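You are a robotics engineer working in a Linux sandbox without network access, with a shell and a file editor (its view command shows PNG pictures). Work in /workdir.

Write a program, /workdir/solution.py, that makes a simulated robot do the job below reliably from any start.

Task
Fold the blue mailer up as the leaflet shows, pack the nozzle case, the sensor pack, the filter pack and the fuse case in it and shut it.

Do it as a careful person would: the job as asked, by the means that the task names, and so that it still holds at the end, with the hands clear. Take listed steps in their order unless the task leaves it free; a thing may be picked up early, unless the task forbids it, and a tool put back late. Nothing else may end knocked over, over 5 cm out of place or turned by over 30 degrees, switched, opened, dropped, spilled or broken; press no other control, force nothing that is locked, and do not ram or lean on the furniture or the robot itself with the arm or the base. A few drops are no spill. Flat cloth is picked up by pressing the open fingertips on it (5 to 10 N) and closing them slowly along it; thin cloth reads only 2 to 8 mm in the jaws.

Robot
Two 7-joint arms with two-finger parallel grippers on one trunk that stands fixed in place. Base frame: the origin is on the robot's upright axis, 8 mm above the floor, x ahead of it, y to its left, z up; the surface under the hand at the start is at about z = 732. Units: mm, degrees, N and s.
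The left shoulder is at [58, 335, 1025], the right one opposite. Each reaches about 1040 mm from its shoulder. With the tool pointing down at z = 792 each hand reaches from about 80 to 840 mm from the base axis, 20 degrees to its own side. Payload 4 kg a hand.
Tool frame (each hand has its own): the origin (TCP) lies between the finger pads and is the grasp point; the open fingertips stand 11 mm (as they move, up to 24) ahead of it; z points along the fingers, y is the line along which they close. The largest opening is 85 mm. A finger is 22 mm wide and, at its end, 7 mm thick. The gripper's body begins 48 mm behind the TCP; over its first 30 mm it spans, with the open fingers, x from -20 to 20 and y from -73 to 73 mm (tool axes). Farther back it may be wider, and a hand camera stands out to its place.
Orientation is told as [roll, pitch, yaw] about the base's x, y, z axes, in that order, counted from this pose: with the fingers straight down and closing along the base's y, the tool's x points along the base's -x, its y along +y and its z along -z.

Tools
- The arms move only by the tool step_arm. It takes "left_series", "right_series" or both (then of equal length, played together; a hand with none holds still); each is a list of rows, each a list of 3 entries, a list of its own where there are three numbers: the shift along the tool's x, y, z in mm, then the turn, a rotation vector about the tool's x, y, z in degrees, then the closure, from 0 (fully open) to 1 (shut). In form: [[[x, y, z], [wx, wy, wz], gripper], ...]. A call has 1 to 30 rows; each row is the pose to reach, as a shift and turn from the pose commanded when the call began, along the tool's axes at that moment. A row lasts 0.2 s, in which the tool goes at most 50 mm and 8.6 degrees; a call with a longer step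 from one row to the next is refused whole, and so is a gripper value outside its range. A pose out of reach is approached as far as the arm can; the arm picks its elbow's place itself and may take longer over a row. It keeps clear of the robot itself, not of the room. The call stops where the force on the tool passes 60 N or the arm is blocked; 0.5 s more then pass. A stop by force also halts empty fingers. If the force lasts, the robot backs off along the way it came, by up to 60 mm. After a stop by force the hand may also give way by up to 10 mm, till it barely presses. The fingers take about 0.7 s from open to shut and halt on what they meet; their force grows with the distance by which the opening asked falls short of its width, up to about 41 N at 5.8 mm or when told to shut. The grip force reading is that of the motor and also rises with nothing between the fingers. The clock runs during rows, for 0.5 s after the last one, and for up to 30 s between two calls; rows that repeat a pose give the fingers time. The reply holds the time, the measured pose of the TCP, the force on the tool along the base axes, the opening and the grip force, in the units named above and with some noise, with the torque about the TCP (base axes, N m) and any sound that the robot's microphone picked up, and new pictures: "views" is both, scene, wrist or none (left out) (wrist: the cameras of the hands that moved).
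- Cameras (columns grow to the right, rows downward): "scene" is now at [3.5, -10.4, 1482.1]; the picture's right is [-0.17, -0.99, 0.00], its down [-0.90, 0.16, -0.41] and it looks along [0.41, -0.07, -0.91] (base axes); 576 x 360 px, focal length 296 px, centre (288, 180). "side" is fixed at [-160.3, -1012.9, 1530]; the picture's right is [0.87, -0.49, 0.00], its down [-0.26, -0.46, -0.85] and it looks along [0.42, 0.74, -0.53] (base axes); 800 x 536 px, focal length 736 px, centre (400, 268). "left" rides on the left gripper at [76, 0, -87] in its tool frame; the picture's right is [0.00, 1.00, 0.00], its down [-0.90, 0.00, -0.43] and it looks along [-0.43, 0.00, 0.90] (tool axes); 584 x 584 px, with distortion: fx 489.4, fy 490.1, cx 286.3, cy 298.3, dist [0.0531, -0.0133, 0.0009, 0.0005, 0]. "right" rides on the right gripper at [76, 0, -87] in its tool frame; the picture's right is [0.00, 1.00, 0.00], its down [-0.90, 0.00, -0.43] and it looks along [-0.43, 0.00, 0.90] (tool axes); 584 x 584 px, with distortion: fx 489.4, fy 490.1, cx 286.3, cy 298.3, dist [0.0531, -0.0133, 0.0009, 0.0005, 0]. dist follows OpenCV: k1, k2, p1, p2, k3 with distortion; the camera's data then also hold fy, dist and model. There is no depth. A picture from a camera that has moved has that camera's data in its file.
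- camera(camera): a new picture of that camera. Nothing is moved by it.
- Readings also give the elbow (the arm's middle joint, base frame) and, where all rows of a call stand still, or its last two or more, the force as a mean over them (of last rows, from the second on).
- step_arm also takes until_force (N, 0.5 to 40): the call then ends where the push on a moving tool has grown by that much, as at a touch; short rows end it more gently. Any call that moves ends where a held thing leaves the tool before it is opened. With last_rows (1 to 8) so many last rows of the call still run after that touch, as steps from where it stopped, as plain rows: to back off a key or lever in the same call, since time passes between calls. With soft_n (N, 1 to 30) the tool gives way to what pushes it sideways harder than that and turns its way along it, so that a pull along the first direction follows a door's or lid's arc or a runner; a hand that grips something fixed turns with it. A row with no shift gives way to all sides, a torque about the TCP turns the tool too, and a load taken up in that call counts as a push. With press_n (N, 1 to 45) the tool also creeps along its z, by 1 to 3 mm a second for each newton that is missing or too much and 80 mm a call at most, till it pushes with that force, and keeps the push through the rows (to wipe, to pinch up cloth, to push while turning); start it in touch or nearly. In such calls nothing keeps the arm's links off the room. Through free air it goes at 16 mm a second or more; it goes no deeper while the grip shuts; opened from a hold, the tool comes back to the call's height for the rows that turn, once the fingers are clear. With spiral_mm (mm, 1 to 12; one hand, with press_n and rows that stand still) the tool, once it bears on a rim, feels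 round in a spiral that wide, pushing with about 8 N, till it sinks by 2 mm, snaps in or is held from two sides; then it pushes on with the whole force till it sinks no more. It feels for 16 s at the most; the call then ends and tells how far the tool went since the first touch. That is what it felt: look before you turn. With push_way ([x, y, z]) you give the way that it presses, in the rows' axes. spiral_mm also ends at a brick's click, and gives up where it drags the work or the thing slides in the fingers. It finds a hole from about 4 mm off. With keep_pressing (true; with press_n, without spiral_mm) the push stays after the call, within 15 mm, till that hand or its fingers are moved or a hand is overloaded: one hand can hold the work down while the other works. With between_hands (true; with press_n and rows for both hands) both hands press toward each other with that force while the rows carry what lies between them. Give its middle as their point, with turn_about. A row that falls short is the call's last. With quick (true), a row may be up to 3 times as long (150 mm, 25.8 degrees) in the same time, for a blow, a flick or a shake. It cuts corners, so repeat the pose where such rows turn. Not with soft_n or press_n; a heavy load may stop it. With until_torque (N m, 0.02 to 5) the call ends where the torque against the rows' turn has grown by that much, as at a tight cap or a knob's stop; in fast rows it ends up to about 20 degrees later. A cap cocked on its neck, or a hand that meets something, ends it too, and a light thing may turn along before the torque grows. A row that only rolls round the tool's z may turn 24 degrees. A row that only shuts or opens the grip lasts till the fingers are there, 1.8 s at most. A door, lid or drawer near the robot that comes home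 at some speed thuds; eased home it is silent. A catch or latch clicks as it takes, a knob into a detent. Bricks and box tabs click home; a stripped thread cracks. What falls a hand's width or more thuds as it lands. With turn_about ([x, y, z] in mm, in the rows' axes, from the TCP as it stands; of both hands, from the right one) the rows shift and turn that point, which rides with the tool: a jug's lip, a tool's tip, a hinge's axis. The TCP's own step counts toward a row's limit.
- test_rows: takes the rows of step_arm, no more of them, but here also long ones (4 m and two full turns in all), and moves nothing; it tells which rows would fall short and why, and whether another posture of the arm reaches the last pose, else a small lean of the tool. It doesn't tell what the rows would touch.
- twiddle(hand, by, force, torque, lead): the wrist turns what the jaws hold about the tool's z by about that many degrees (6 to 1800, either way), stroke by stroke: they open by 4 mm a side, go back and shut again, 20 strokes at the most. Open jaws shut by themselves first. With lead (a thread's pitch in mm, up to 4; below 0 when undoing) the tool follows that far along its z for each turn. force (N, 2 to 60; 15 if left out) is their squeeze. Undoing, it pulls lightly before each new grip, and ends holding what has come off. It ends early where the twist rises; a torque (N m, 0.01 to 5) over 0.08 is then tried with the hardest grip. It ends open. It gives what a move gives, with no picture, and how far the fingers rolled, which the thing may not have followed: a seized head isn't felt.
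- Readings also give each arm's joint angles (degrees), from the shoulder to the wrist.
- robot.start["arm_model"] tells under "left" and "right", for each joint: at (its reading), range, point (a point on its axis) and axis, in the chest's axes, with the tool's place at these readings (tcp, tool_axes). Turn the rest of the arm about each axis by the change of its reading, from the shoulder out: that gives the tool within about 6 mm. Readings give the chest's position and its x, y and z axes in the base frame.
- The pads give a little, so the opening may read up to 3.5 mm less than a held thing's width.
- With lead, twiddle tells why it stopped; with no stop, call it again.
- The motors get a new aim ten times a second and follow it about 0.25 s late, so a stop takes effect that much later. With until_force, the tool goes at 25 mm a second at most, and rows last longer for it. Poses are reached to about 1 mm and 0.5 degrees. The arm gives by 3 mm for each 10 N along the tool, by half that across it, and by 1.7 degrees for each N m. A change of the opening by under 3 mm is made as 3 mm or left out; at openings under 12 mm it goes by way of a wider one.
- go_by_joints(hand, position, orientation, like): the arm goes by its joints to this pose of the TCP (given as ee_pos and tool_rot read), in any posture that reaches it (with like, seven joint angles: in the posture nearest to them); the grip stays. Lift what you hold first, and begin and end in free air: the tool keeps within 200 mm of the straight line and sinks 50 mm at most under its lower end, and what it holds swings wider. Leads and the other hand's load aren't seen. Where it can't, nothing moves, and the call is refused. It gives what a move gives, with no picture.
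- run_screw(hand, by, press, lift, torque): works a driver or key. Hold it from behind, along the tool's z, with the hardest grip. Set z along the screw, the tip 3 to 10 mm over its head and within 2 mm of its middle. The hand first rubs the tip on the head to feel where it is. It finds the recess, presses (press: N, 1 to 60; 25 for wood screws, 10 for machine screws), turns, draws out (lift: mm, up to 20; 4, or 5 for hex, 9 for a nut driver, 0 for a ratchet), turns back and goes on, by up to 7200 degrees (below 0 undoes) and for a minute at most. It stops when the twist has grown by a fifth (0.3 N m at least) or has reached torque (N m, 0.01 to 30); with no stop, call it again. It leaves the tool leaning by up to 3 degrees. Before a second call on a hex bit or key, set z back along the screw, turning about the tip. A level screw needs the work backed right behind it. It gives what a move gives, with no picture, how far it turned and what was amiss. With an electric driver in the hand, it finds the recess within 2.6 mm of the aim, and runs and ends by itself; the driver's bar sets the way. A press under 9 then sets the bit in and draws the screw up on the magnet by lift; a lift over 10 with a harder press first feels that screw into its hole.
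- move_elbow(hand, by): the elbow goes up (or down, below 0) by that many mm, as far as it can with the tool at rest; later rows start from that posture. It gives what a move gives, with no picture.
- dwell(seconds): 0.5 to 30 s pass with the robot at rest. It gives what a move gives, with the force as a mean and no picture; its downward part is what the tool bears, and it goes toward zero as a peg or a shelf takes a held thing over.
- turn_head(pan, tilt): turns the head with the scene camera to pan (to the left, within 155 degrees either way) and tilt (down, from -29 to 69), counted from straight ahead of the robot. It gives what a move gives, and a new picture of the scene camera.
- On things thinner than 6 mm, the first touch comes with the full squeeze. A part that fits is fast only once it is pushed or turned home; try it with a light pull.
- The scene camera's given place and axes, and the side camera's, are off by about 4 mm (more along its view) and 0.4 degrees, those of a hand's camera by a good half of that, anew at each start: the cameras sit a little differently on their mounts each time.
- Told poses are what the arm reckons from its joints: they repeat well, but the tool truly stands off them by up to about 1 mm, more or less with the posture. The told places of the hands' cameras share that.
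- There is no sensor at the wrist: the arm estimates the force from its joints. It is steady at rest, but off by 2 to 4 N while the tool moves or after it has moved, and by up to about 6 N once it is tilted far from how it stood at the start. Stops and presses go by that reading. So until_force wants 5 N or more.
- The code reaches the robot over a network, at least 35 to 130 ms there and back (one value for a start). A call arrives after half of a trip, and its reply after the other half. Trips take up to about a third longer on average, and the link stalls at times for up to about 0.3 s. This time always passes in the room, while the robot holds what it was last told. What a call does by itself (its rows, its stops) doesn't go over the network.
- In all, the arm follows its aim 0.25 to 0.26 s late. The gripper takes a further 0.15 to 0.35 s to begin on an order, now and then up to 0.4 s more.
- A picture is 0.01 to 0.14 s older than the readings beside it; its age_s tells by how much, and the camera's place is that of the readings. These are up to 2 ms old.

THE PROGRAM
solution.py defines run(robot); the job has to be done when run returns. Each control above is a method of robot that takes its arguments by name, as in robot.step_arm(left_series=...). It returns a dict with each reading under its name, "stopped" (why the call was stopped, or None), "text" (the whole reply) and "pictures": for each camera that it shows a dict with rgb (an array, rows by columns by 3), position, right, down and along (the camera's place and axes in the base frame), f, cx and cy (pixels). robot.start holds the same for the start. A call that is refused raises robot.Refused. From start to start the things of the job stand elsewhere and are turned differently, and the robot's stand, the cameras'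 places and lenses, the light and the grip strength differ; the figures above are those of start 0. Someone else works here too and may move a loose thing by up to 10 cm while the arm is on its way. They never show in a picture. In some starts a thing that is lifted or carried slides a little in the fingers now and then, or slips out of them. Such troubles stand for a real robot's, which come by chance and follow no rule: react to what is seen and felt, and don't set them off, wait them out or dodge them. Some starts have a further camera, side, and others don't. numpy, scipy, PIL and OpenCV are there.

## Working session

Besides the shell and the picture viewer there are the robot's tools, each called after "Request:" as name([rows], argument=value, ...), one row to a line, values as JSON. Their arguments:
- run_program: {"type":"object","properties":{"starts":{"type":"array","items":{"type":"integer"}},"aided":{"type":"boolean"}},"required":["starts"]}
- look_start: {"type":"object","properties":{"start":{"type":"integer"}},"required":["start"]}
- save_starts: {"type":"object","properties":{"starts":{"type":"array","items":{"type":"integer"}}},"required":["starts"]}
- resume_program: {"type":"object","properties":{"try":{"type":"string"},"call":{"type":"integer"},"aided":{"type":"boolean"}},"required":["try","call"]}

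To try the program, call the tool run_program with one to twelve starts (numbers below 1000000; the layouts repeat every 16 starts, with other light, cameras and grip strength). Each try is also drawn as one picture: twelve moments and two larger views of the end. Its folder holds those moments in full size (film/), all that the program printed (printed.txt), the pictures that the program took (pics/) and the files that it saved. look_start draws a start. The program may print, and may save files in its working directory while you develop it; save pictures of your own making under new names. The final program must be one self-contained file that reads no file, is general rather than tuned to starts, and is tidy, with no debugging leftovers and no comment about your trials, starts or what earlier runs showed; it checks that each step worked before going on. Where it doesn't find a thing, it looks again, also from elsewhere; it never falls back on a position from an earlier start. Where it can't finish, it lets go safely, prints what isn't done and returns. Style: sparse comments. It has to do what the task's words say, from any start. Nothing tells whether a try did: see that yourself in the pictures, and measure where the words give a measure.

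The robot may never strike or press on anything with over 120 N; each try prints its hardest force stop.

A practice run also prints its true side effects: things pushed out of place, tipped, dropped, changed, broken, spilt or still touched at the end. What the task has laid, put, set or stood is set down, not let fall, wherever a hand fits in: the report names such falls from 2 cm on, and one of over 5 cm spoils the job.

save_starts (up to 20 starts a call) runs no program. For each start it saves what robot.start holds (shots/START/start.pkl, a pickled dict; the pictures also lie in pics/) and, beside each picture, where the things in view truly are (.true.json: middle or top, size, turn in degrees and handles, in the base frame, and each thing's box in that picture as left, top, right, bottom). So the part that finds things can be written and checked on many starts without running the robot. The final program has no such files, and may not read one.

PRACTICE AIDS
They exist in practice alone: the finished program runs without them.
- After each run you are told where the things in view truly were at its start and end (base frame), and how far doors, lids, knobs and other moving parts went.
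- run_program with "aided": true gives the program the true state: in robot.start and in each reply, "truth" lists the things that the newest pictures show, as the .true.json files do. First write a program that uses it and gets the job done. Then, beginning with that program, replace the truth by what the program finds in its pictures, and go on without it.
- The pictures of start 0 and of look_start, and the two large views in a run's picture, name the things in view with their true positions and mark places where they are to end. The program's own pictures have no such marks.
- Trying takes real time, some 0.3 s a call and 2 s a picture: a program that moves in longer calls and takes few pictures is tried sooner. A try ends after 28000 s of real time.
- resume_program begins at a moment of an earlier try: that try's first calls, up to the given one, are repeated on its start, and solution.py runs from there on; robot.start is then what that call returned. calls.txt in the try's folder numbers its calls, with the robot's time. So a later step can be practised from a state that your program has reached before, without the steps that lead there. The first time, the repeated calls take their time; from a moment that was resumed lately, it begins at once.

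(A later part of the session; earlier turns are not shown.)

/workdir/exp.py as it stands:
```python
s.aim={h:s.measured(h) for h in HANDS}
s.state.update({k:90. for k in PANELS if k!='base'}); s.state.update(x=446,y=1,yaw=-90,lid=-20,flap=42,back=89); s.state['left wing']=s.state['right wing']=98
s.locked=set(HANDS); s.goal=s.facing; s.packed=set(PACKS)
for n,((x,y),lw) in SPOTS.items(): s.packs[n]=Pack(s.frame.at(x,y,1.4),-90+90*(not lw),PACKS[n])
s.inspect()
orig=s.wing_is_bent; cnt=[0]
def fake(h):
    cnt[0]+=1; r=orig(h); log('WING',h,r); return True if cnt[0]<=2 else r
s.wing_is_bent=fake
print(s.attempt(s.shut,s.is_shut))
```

```bash
cd /workdir && cat p6_lid.py p9_run.py
```

```text
LID = Crease([0, 56.5, 58.5], Z, -Y)
LID_DEPTH = 109.3


def lid_grip(x, lid, height, w=0, lean=0):
    """Jaws astride the lid, this far up from its crease, with the camera on the outer side."""
    return Pose(LID.point + x * X + height * LID.along(lid), turn(X, lid) @ grip_axes(180 * (x < 0), lean), w)


def flap_grip(lid, flap, w, height=124):
    """Jaws astride the bent flap. The wrist leans outwards, which keeps the elbow away from the head."""
    return lid_grip(42, lid, height, w, 26).turned(LID.point + LID_DEPTH * LID.along(lid), X, flap)


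def wing_push(side, lid, angle):
    give = np.interp(angle, [0, 40, 110, 150], [0, 5, 5, 0]) * LID.along(lid + 90)
    crease = Crease(LID.point + 87 * side * X + 64 * LID.along(lid) + give, X * side, LID.along(lid + 90))
    R = turn(X, -12) @ grip_axes(90, side * np.interp(angle, [0, 90], [25, 15]),
                                 -np.interp(angle, [0, 90, 150], [0, 5, 12]))
    return Pose(crease.point + np.interp(angle, [0, 60], [33, 36]) * crease.along(angle)
                + np.interp(angle, [0, 45, 90], [12.5, 10, 7]) * crease.behind(angle), R, 0)


def lid_push(lid, inset, lean, w):
    """Jaws astride the flap's crease, the far fingertip on the lid this far from it."""
    R = turn(X, lean) @ grip_axes(0)
    return Pose(LID.face(lid, LID_DEPTH - inset) - w / 2 * LID.behind(lean), R, w)


class Lid(Sides):
    """Bends the wings and the flap, fills the box and shuts it."""

    def lid_slope(self):
        return self.state['lid'] + self.state['back'] - 90

    def bend_wing(self, hand):
        side, other, lid = SIDE[hand], OTHER[hand], self.lid_slope()
        grip, to_lid = lid_grip(-22 * side, -12, 98), LID.along(lid) - LID.along(-12)
        astride, half, grip = grip.moved(160 * to_lid).opened(55), grip.moved(115 * to_lid), grip.moved(70 * to_lid)
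        above = Pose(astride.tip + 85 * LID.along(-12), turn(X, 12) @ grip.R, 55)
        self.move(hand, [wing_push(side, lid, -25).moved(vec(90 * side, 10, 100))])
        self.approach(other, above)
        self.move(other, [astride, half.opened(30), grip.opened(10), grip, grip, grip])
        if not self.holds(other):
            raise Setback('the fingers have missed the lid')
        self.look({'lid': range(-36, -7, 4), 'flap': (0, 10)})
        lid = self.lid_slope()
        self.move(hand, [wing_push(side, lid, -25).moved(50 * side * X), wing_push(side, lid, -25)])
        self.move(hand, [wing_push(side, lid, a) for a in range(-20, 161, 15)], 80)
        self.wait(3)
        self.move(hand, [wing_push(side, lid, a) for a in range(150, 44, -15)]
                  + [wing_push(side, lid, 45).moved(vec(70 * side, 0, 100))])
        self.move(other, [grip.opened(20)] * 3 + [half.opened(55), above])
        self.state[hand + ' wing'] = 88

    def wing_is_bent(self, hand):
        self.inspect(*({side + ' wing': range(0, 111, 5)} for side in (hand, OTHER[hand])))
        return self.state[hand + ' wing'] > 88

    def hold_box(self):
        R = grip_axes(180, -25)
        self.hold('left', Pose(vec(-99.5, -5, 60) + 4 * R[:, 0], R, 60), 35)

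    def release_box(self):
        free = self.frame.get(self.measured('left'))
        self.move('left', [free.raised(3), free.raised(70)], 100)

    def bend_flap(self):
        astride = flap_grip(-12, 0, 40).moved(150 * (LID.along(self.lid_slope()) - LID.along(-12)))
        self.hold_box()
        self.move('right', [astride.moved(vec(30, 0, 60)), astride] + [flap_grip(-27, 8, w) for w in (15, 0, 0, 0, 0)])
        self.move('right', [flap_grip(-26 - flap / 8, flap, 0) for flap in range(12, 97, 6)])
        self.wait(2)
        self.move('right', [flap_grip(-36, 80, 10), flap_grip(-32, 60, 20), flap_grip(-27, 45, 40),
                            flap_grip(-27, 45, 40, 190)])
        self.state['flap'] = 50
        self.release_box()

    def flap_is_bent(self):
        self.inspect({'flap': range(0, 91, 6), 'lid': range(-40, 1, 5)})
        return self.state['flap'] > 38

    def spread_packs(self, hand):
        """Parts the two end packs with the backs of the fingers, to leave room for those in the middle."""
        middle = Pose([*BOX_MIDDLE, 9], OVERLOOK.R, 0)
        self.travel(hand, self.frame.put(OVERLOOK))
        self.approach(hand, middle.raised(70))
        self.move(hand, [middle.raised(70)] * 3 + [middle])
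        self.move(hand, [middle.opened(w) for w in (20, 30, 38, 46, 52, 58, 58, 58, 58, 45, 45)]
                  + [middle.opened(45).raised(70)])

    def slide(self, hand, name):
        """How far a held pack sits off the middle of the pads, as its label tells."""
        jaws = self.measured(hand)
        seen = labelled_packs(self.views[hand], self.state, jaws.tip[2] - GRIP_HEIGHT - 1)
        return min([(doubt, (pack.origin - jaws.tip) @ jaws.R[:, 0]) for doubt, found, pack in seen
                    if found == name and np.linalg.norm(pack.origin - jaws.tip) < 22], default=(0, 0))[1]

    def pick_squarely(self, name):
        """Grips a pack as it is to go into the box, setting it down elsewhere first if it lies awkwardly."""
        for _ in range(3):
            hand, grip = self.pick(name)
            if -grip.R[2, 2] > cosd(2) and abs(grip.w - self.packs[name].size[1 - SPOTS[name][1]]) < 5:
                return hand, grip
            self.set_aside(name, grip)
        raise Setback(f'the {name} cannot be gripped squarely')

    def lower_in(self, name, hand, width):
        """Carries the held pack over the side wall and down to its spot."""
        x, y = SPOTS[name][0]

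        def through(*points):
            return [self.frame.put(Pose(point, OVERLOOK.R, width)) for point in points]

        self.look_again()
        short = min(y, CLEAR_OF_LID)
        self.carry(name, self.way_out(hand) + self.lane(hand, x) + through((x, short, HIGH_LANE)), 200)
        self.look_again()
        slide, z = self.slide(hand, name), CARD + GRIP_HEIGHT + 0.3
        self.carry(name, through((x, short + slide, HIGH_LANE), (x, short + slide, HIGH_LANE - 40),
                                 (x, y + slide, z + 22), (x, y + slide, z + 8)), 100)
        self.carry(name, through((x, y + slide, z)), 25)
        if self.frame.get(self.measured(hand)).tip[2] > z + 12:
            raise Setback(f'something lies under the {name}')

    def put_in(self, name):
        (x, y), lengthwise = SPOTS[name]
        hand, grip = self.pick_squarely(name)
        try:
            self.lower_in(name, hand, grip.w)
        except Setback:
            if self.carrier:
                self.set_aside(name, grip)
            # A pack that has slipped out just above its spot lies where it should.
            if np.linalg.norm(self.at(hand).tip - (x, y, 0)) > 40:
                raise
        self.carrier, free = None, self.at(hand).opened(grip.w + 8)
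        above = free.moved(vec(0, min(CLEAR_OF_LID - y, 0), HIGH_LANE - free.tip[2]))
        self.move(hand, [free] * 4 + [free.raised(max(31 - free.tip[2], 0)), above], 100)
        yaw = self.state['yaw'] + 90 * (not lengthwise)
        self.packs[name] = Pack(self.frame.at(x, y, CARD / 2), yaw, self.packs[name].size)
        inside = self.packed | {name}
        if inside == {other for other in SPOTS if not SPOTS[other][1]}:
            self.spread_packs(hand)
        self.move(hand, [OVERLOOK] * 2)
        self.look()
        seen = self.packs_in(self.views[hand], inside)
        self.packs.update(seen)
        self.packed |= inside & seen.keys()
        self.move(hand, [Pose([160 * SIDE[hand], -40, 200], OVERLOOK.R, 85)])

    def lies_well(self, name):
        """Whether a pack is in the box and leaves room for the other packs, the wings and the flap."""
        corners = np.array([self.frame.local(corner)[:2] for corner in self.packs[name].corners()])
        spot = vec(*SPOTS[name][0])
        inwards = (spot - corners.mean(0)) @ np.sign(spot - BOX_MIDDLE)
        return inwards < 8 and (corners > (-85, -48)).all() and (corners < (85, 58)).all()

    def missing(self, last):
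        names = list(PACKS)
        return [name for name in names[:names.index(last) + 1] if name not in self.packed]

    def pack(self, name):
        self.put_in(self.missing(name)[0])

    def is_packed(self, name):
        self.inspect()
        self.packed = set(filter(self.lies_well, self.packed))
        return not self.missing(name)

    def tuck_flap(self):
        """One finger pushes the lid over while the other bends the flap, so that it passes inside the front wall."""
        first = min(self.lid_slope(), 50)
        start = lid_push(first, 10, -12, 70).moved(12 * LID.behind(first))
        self.move('right', [start.moved(65 * LID.along(-12)), start])
        free = self.load('right')
        self.move('right', [lid_push(lid, 10, -12, 70) for lid in np.linspace(first, 50, 10)], 80)
        if self.load('right') > free + 9:
            raise Setback('a wing has caught on a side wall')
        self.move('right', [lid_push(50, 10, -12, w) for w in (64, 58, 52, 47, 42, 42, 42)])
        way = [(51, 22, 4, 42), (53, 37, 12, 42), (57, 45, 17, 42), (62, 46, 19, 42), (67, 45, 20, 42),
               (74, 40, 18, 42), (79, 36, 12, 50), (83, 34, 5, 60), (86, 32, 0, 64)]
        self.move('right', [lid_push(*stop) for stop in way], 40)
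        self.wait(2)
        self.move('right', [self.at('right').raised(50)], 100)
        self.state.update(lid=82, flap=96)
        self.look({'lid': range(-30, 91, 6), 'flap': (45, 60, 100)})

    def shut(self):
        for hand in HANDS:
            if self.state['lid'] < 20 and not self.wing_is_bent(hand):
                self.bend_wing(hand)
                self.inspect()
        self.hold_box()
        if self.state['lid'] < 68:
            self.tuck_flap()
        if self.state['lid'] < 68:
            raise Setback('the flap has missed the inside of the front wall')
        top = Pose([0, -35, 58], grip_axes(0), 0)
        self.move('right', [top.raised(55)] * 4)
        self.move('right', [top.raised(5)], 40)
        self.press({'right': top}, 12)
        self.wait(4)
        self.move('right', [top.raised(100)])
        self.state.update(lid=90, flap=90)
        self.release_box()

    def is_shut(self):
        self.inspect({'lid': range(-30, 91, 4), 'flap': (45, 60, 90)})
        return self.state['lid'] + self.state['back'] > 176


class Job(Lid):
    def steps(self):
        """Each step: what it is for, its moves, and the check that tells whether they worked."""
        def each(text, act, check, things):
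            return [(text.format(thing), partial(act, thing), partial(check, thing)) for thing in things]

        return [('find the mailer and the packs', self.survey, lambda: self.goal is not None),
                ('raise the front wall', self.raise_front, self.front_is_up),
                ('raise the back wall', self.raise_back, self.back_is_up),
                *each('turn the {} ears in', self.fold_ears, self.ears_are_in, HANDS),
                *each('lock the {} side', self.fold_side, self.side_is_locked, HANDS),
                *each('bend the {} wing', self.bend_wing, self.wing_is_bent, HANDS),
                ('bend the flap', self.bend_flap, self.flap_is_bent),
                *each('pack the {}', self.pack, self.is_packed, PACKS),
                ('shut the lid', self.shut, self.is_shut)]

    def guarded(self, action):
        try:
            return action()
        except (Setback, self.robot.Refused, ValueError, cv2.error) as trouble:
            print('Setback:', trouble)
            self.withdraw()
            return False

    def attempt(self, act, check):
        def arranged_act():
            if self.goal:
                self.arrange()
            act()

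        for _ in range(8):
            self.guarded(arranged_act)
            if self.guarded(check):
                return True
        return False


def run(robot):
    job = Job(robot)
    steps = job.steps()
    for i, (_, act, check) in enumerate(steps):
        if not job.attempt(act, check):
            job.withdraw()
            print('Not done:', ', '.join(what for what, _, _ in steps[i:]))
            return
    print('The mailer is folded, packed and shut.')
```

```bash
cd /workdir && cat p5_sides.py dev.py && ls runs | tail -30
```

```text
def across_side(side, pad, lean, w, forward=10):
    """Jaws astride a side wall; pad is the inner fingertip's distance from the middle and its height."""
    R = turn(Y, side * lean) @ grip_axes(90, 0, -forward)
    tip = vec(side * pad[0], 0, pad[1] + 11 * sind(forward))
    return Pose(tip + vec(side * cosd(lean), 0, -sind(lean)) * w / 2, R, w)


def rolling(side, angle, radius, outer_pad, lean=0, rise=0):
    """The inner finger on a side's inner wall, which points along angle (270 is straight down)."""
    hinge = vec(np.interp(angle, [165, 270], [96, 91.4]), np.interp(angle, [165, 270], [60, 59]) + rise)
    pad = hinge + radius * vec(cosd(angle), sind(angle)) + 1.3 * vec(sind(angle), -cosd(angle))
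    return across_side(side, pad, lean, (outer_pad - pad[0]) / cosd(lean))


class Sides(Walls):
    """Turns the ears in and rolls the side walls over them."""

    def fold_ear(self, hand, wall):
        side, back = SIDE[hand], wall == 'back'
        end = 1 if back else -1
        crease = Crease([95 * side, end * (56.5 + 16 * cosd(self.state[wall])), 14], X * side, -Y * end)

        def push(angle):
            R = grip_axes(90 - 90 * side, side * back * np.interp(angle, [60, 120], [45, 0]),
                          np.interp(angle, [20, 80, 140, 165], [0, -15, -15, -22] if back else [0, 0, 0, 8]))
            return Pose(crease.point + 40 * crease.along(angle) + 13.8 * crease.behind(angle), R, 0)

        first = min(self.state[f'{hand} {wall} ear'], 45) - 25
        beside = push(first).moved(45 * side * X)
        self.move(hand, [beside.raised(100), beside, push(first)])
        self.move(hand, [push(a) for a in range(-75, 166, 15) if a > first], 150)
        self.wait(3)
        self.move(hand, [push(a) for a in range(150, 69, -15)]
                  + [push(60).moved(20 * side * X), push(60).moved(vec(50 * side, 0, 100))], 150)
        self.state[f'{hand} {wall} ear'] = 92

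    def fold_ears(self, hand):
        side = SIDE[hand]
        self.hold(OTHER[hand], Pose([-25 * side, -5, 7.5], grip_axes(90 + 90 * side, -25 * side), 0))
        for wall in ('back', 'front'):
            self.fold_ear(hand, wall)
        self.move(OTHER[hand], [self.at(OTHER[hand]).raised(100)])

    def ears_are_in(self, hand):
        ears = [ear for ear in EARS if hand in ear]
        self.inspect(*({ear: range(-54, 61, 6)} for ear in ears))
        for ear in ears:
            angle, plainness = ear_angle([self.views[camera] for camera in HANDS], self.state, ear)
            self.state[ear] = angle if plainness > 0.45 else min(self.state[ear], 60)
        return min(self.state[ear] for ear in ears) > 85

    def hold_ears(self, hand):
        """Pinches both ears of one end and draws them down, just so far that the long walls stand upright."""
        down = Pose([95 * SIDE[hand], 0, CARD], grip_axes(-90), 0)
        pinch = down.raised(max(0.9 * (88.5 - (self.state['front'] + self.state['back']) / 2), 1))
        self.approach(hand, pinch.opened(40).raised(100))
        self.move(hand, [pinch.opened(40).raised(12), pinch.opened(20).raised(4)]
                  + [pinch.opened(12)] * 2 + [pinch] * 4)
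        self.move(hand, [down.raised(-14)], 30)
        self.state.update(front=88, back=88)
        self.look_again()
        if not self.holds(hand):
            raise Setback('the fingers have missed the ears')

    def hold_side(self, hand):
        down = Pose([95 * SIDE[hand], 0, CARD], grip_axes(-90), 0)
        self.approach(hand, down.opened(30).raised(100))
        self.move(hand, [down.opened(30).raised(12), down.opened(20).raised(3)] + [down.raised(1)] * 4)
        self.move(hand, [down.raised(-12)], 30)
        self.look_again()

    def lift_side(self, hand):
        """Lifts the side's far end, which also breaks in its top crease, then pushes it up and over."""
        side = SIDE[hand]
        foot, top = Crease([98 * side, 0, 1.3], X * side), Crease([96 * side, 0, 59], X * side)

        def end(x, z, slope=90):
            return foot.finger(vec(x * side, 0, z), slope)

        def wedge(angle):
            stops = [1, 5, 12, 22, 35]
            return foot.finger(foot.face(angle, np.interp(angle, stops, [116, 108, 94, 88, 86])),
                               np.interp(angle, stops, [85, 70, 52, 50, 45]))

        def over(angle):
            return top.finger(top.face(angle, np.interp(angle, [95, 165], [30, 34])),
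                              np.interp(angle, [100, 165], [45, 90]))

        self.move(hand, [end(225, 70)])
        floor = self.feel(hand, end(225, 0))
        way = ([(217.5, -1.5), (213.5, -1.5)] + [(210.5, z) for z in (-1.5, -1.5, -1, 0, 1, 2, 3.5, 6, 9, 14)]
               + [(209.5, 20), (207.5, 30), (203, 40), (196, 49), (186, 56, 88)] + [(174, 58, 85)] * 5)
        give = len(self.locked) * foot.out
        self.move(hand, [end(*stop).moved(floor * Z - give) for stop in way], 70)
        self.move(hand, [end(200, 40), end(218, 15), end(224, 3)], 150)
        self.move(hand, [wedge(a).raised(floor + 1.5) for a in (1, 5, 12, 17, 22)], 100)
        self.move(hand, [wedge(a) for a in (28, 35, 42, 48)], 100)
        self.move(hand, [wedge(a) for a in (56, 64, 72, 80, 88)], 100)
        self.move(hand, [over(a) for a in range(95, 166, 10)], 100)
        self.move(hand, [across_side(side, (63, 67), 0, 0)], 100)
        self.move(hand, [rolling(side, 168, 35, 116)] * 2 + [rolling(side, 180, 41, 112, 8)], 50)

    def gather_side(self, hand):
        """Presses the top crease of a side that has sprung back half rolled up, and gets the jaws astride it."""
        side = SIDE[hand]
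        foot, top = Crease([98 * side, 0, 1.3], X * side), Crease([96.5 * side, 0, 59], X * side)

        def astride(angle):
            lean, w = np.interp(angle, [45, 80], [35, 8]), np.interp(angle, [45, 80], [40, 55])
            pad = foot.face(angle, 50) - w * foot.along(-lean)
            return across_side(side, (pad[0] * side, pad[2]), lean, w)

        up = [foot.finger(foot.face(angle, radius), 45)
              for angle, radius in ((25, 50), (45, 50), (65, 50), (90, 52), (90, 60))]
        over = [top.finger(top.face(slope + 90, 12), slope).raised(-depth)
                for slope, depth in ((45, 0), (60, 2), (75, 6), (100, 11))]
        beside = up[0].moved(40 * foot.out)
        self.move(hand, [beside.raised(90), beside])
        self.move(hand, up, 60)
        self.move(hand, over, 30)
        self.wait(3)
        self.move(hand, over[::-1] + up[:0:-1], 100)
        self.move(hand, [astride(35).moved(vec(20 * side, 0, 70))] * 2 + [astride(35)])
        self.move(hand, [astride(angle) for angle in range(44, 81, 9)], 60)

    def roll_side(self, hand):
        """Rolls the inner wall against the outer one, wipes it down in a light pinch and seats the tabs."""
        side, self.clicks = SIDE[hand], 0
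        self.move(hand, [rolling(side, 195, 42, 104, 8), rolling(side, 210, 44, 101, 4)], 50)
        self.move(hand, [rolling(side, *stop) for stop in ((225, 46, 102), (240, 48, 104, -5), (250, 49, 106, -9))], 25)
        self.wait(2)
        pinch = rolling(side, 270, 49, 105.5, -9, 3.5)
        self.move(hand, [rolling(side, 258, 49, 105.5, -9, 2)] * 3 + [pinch.opened(12.5)] * 5, 25)
        for w, depth in ((12.5, 10), (9.4, 17)):
            if not self.clicks:
                self.move(hand, [self.at(hand).opened(w)] * 3 + [pinch.opened(w).raised(-depth)], 15)
        free, strip = pinch.opened(30).raised(-6), across_side(side, (93, 61), 0, 0, 0)
        self.move(hand, [free] * 5 + [free.raised(66), strip.raised(18)], 100)
        self.press({hand: strip}, 28)
        self.wait(2)
        self.move(hand, [strip.raised(60)])

    def fold_side(self, hand):
        other = OTHER[hand]
        if other in self.locked:
            self.hold_side(other)
        else:
            self.hold_ears(other)
        if self.state[hand + ' outer'] > 30 and self.state[hand + ' top'] + self.state[hand + ' inner'] > 75:
            self.gather_side(hand)
        else:
            self.lift_side(hand)
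        self.roll_side(hand)
        self.state.update({hand + ' outer': 90, hand + ' top': 90, hand + ' inner': 90, 'front': 90, 'back': 89})
        free = self.frame.get(self.measured(other, 0)).opened(30)
        self.move(other, [free] * 5 + [free.raised(90)], 100)

    def side_is_locked(self, hand):
        outer, top, inner = (f'{hand} {part}' for part in ('outer', 'top', 'inner'))
        self.inspect({outer: range(0, 91, 15), top: range(0, 91, 30), inner: range(0, 91, 30)})
        if self.clicks and self.state[outer] > 84:
            self.state.update(dict.fromkeys((outer, top, inner, hand + ' front ear', hand + ' back ear'), 90))
            self.locked.add(hand)
            self.clicks = 0
        return hand in self.locked


# ---- dev
import pickle, os, json, sys, time
CFG=json.load(open('/workdir/cfg.json'))
NAMES={'front wall':'front','back wall':'back','lid':'lid','tuck flap':'flap'}
for _h in HANDS: NAMES.update({_h+' outer wall':_h+' outer',_h+' wall top':_h+' top',_h+' inner wall':_h+' inner',_h+' front ear':_h+' front ear',_h+' back ear':_h+' back ear',_h+' lid wing':_h+' wing'})
def short(n): return ''.join(w[0].upper() if w in HANDS else w[0] for w in n.split()) if ' ' in n else n
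class Spy:
    def __init__(s,robot,n): s.r,s.n,s.start,s.Refused,s.T,s.fresh=robot,n,robot.start,robot.Refused,{},{}; s.eat(robot.start)
    def eat(s,o):
        s.fresh={t['name'].replace('blue mailer ',''):t for t in o.get('truth') or []}
        for n in ('blue mailer',*PACKS):
            if n in s.fresh and n in s.T and np.linalg.norm(vec(*s.fresh[n]['centre'])-s.T[n]['centre'])>12: log('    ~~',s.n,n,I(s.T[n]['centre']),'->',I(s.fresh[n]['centre']),'tilt',s.fresh[n]['tilt'])
        s.T.update(s.fresh)
    def __getattr__(s,k):
        def f(**kw):
            o=getattr(s.r,k)(**kw); s.n+=1; s.eat(o)
            if k!='camera':
                for l in o['text'].split('\n'):
                    if not (l.startswith(('left_','right_','clock','chest','head pan','camera','picture')) or 'joints allow' in l or 'stops so far' in l or 'hardest press' in l or not l.strip()): log('    >>',s.n,l[:230])
            return o
        return f
LOG=open('log.txt','w')
def log(*a): print(*a,file=LOG,flush=True)
def I(v,d=0): return ','.join('%.*f'%(d,x) for x in v)
class Dev(Job):
    def angs(s): return ' '.join('%s=%.0f'%(short(NAMES[n]),v['now']) for n,v in sorted(s.robot.fresh.items()) if 'now' in v and abs(v['now'])>.6)
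    def caller(s):
        f=sys._getframe(2); o=[]
        while f and f.f_code.co_name not in('attempt','run','<lambda>'):
            if f.f_code.co_name not in('move','go'): o.append("%s:%d"%(f.f_code.co_name,f.f_lineno-f.f_code.co_firstlineno))
            f=f.f_back
        return o[0]
    def note(s,hands,tag):
        o='%d t%.0f %s'%(s.robot.n,s.last['clock'],tag); F=s.frame
        for h in hands: m=s.measured(h); o+=' |%s %s w%.1f F%s'%(h[0],I(F.local(m.tip),1),m.w,I(F.R.T@s.last[h+'_wrist_force']))
        m=s.robot.fresh.get('blue mailer')
        if m: o+=' M%s y%.0f%s'%(I(F.local(vec(*m['centre']))[:2]),wrapped(m['yaw']-F.yaw),' TILT%d'%m['tilt'] if m['tilt'] else '')
        log(o,s.angs())
        for h in hands:
            if np.hypot(*s.last[h+'_elbow'][:2])<230: log('    >> ELBOW',s.robot.n,h,I(s.last[h+'_elbow']))
    def go(s,ways,speed=200):
        try: super().go(ways,speed)
        finally: s.note(ways,s.caller())
    def wait(s,t): super().wait(t); s.note(HANDS,'wait'); log('  joints',*[I(s.last[h+'_joint angles'])+' e'+I(s.last[h+'_elbow']) for h in HANDS])
    def go_home(s,h): j=I(s.last[h+'_joint angles']); super().go_home(h); log('  HOME',h,j,'->',I(s.last[h+'_joint angles']))
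    def stand_by(s): super().stand_by(); log('  joints',*[I(s.last[h+'_joint angles']) for h in HANDS])
    def look(s,*a,**k):
        before=dict(s.state); t0=time.process_time()
        try: return super().look(*a,**k)
        finally:
            T=s.robot.T; m=T.get('blue mailer'); F=s.frame
            log('  LOOK',s.robot.n,I(F.origin,1),'%.1f'%F.yaw,'err %s %.1f'%(I(F.local(vec(*m['centre']))-Z*1.4,1),wrapped(m['yaw']-F.yaw)) if m else '','mis',I([misfit(v,s.state) for v in s.views.values()],3),
                ' '.join('%s=%.0f/%.0f'%(short(k),s.state[k],T.get(n,{}).get('now',np.nan)) for n,k in NAMES.items() if abs(s.state[k])>1 or abs(T.get(n,{}).get('now',0))>1),'%.1fs'%(time.process_time()-t0))
            os.makedirs('looks',exist_ok=True); pickle.dump((before,s.state,s.casts,T),open('looks/%03d.pkl'%s.robot.n,'wb'))
    def packs_in(s,view,wanted=()):
        r=super().packs_in(view,wanted); T=s.robot.T
        if wanted or len(r)<4-len(s.packed): log('  SEE',s.robot.n,view.camera[0],*['%s %s e%s'%(n[:3],I(p.origin[:2]),I(p.origin[:2]-T[n]['centre'][:2]) if n in T else '') for n,p in r.items()],*['MISSED '+n for n in wanted if n not in r])
        return r
    def slide(s,hand,name):
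        r=super().slide(hand,name); m=s.measured(hand); t=s.robot.T.get(name)
        log('  SLIDE %.1f'%r,*([I((vec(*t['centre'])-m.tip)@m.R,1),'tilt',t['tilt']] if t else [])); return r
def run(robot):
    global print
    import builtins
    def print(*a,**k):
        builtins.print(*a,**k)
        if not k: log('!!',*a)
    saved=pickle.load(open('/workdir/'+CFG['resume'],'rb')) if robot.start['clock']>1 else None
    job=Dev(Spy(robot,saved['n'] if saved else 0))
    def enc(v):
        if isinstance(v,Pack): return ('Pack',v.origin,v.yaw,v.size)
        if isinstance(v,Frame): return ('Frame',v.origin,v.yaw)
        if isinstance(v,Pose): return ('Pose',v.tip,v.R,v.w)
        return {k:enc(x) for k,x in v.items()} if isinstance(v,dict) else v
    def dec(v):
        if isinstance(v,tuple) and v and isinstance(v[0],str) and v[0] in('Frame','Pose','Pack'): return globals()[v[0]](*v[1:])
        return {k:dec(x) for k,x in v.items()} if isinstance(v,dict) else v
    if saved: job.__dict__.update(dec(saved['job'])); job.robot.T={**saved['T'],**job.robot.T}
    def save(i): log('== SAVED %d call %d'%(i,job.robot.n)); pickle.dump(dict(i=i,n=job.robot.n,T=job.robot.T,job=enc({k:v for k,v in job.__dict__.items() if k not in('robot','last','views') and not callable(v)})),open('cp%d.pkl'%i,'wb'))
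    if os.path.exists('/workdir/exp.py'): exec(open('/workdir/exp.py').read(),{**globals(),'job':job,'s':job,'save':save}); return
    done=[]
    for i,(what,step,check) in enumerate(job.steps()):
        if saved and i<saved['i']+CFG.get('shift',0): continue
        if i>0:
            Arms.wait(job,.5); log('== CHECKPOINT %d call %d: %s'%(i,job.robot.n,what))
            pickle.dump(dict(i=i,n=job.robot.n,T=job.robot.T,job=enc({k:v for k,v in job.__dict__.items() if k not in('robot','last','views')})),open('cp%d.pkl'%i,'wb'))
        if i>=CFG.get('stop',99): break
        n=[0]
        def counted(): n[0]+=1; return step()
        ok=job.attempt(counted,check); done.append('%d:%d@%d'%(i,n[0],job.robot.n+1))
        if not ok: print('FAILED',what); break
    else:
        Arms.wait(job,.5); pickle.dump(dict(i=i+1,n=job.robot.n,T=job.robot.T,job=enc({k:v for k,v in job.__dict__.items() if k not in('robot','last','views')})),open('cp%d.pkl'%(i+1),'wb'))
    print('tries',*done)
074_start12
074_start13
074_start14
074_start15
074_start3
074_start4
074_start9
075_start9
076_start3
077_start3
078_start3
079_start3
081_start100
081_start101
081_start102
081_start103
081_start104
081_start105
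081_start106
081_start107
081_start96
081_start97
081_start98
081_start99
082_start107
083_start107
084_start107
085_start97
086_start107
087_start107
```

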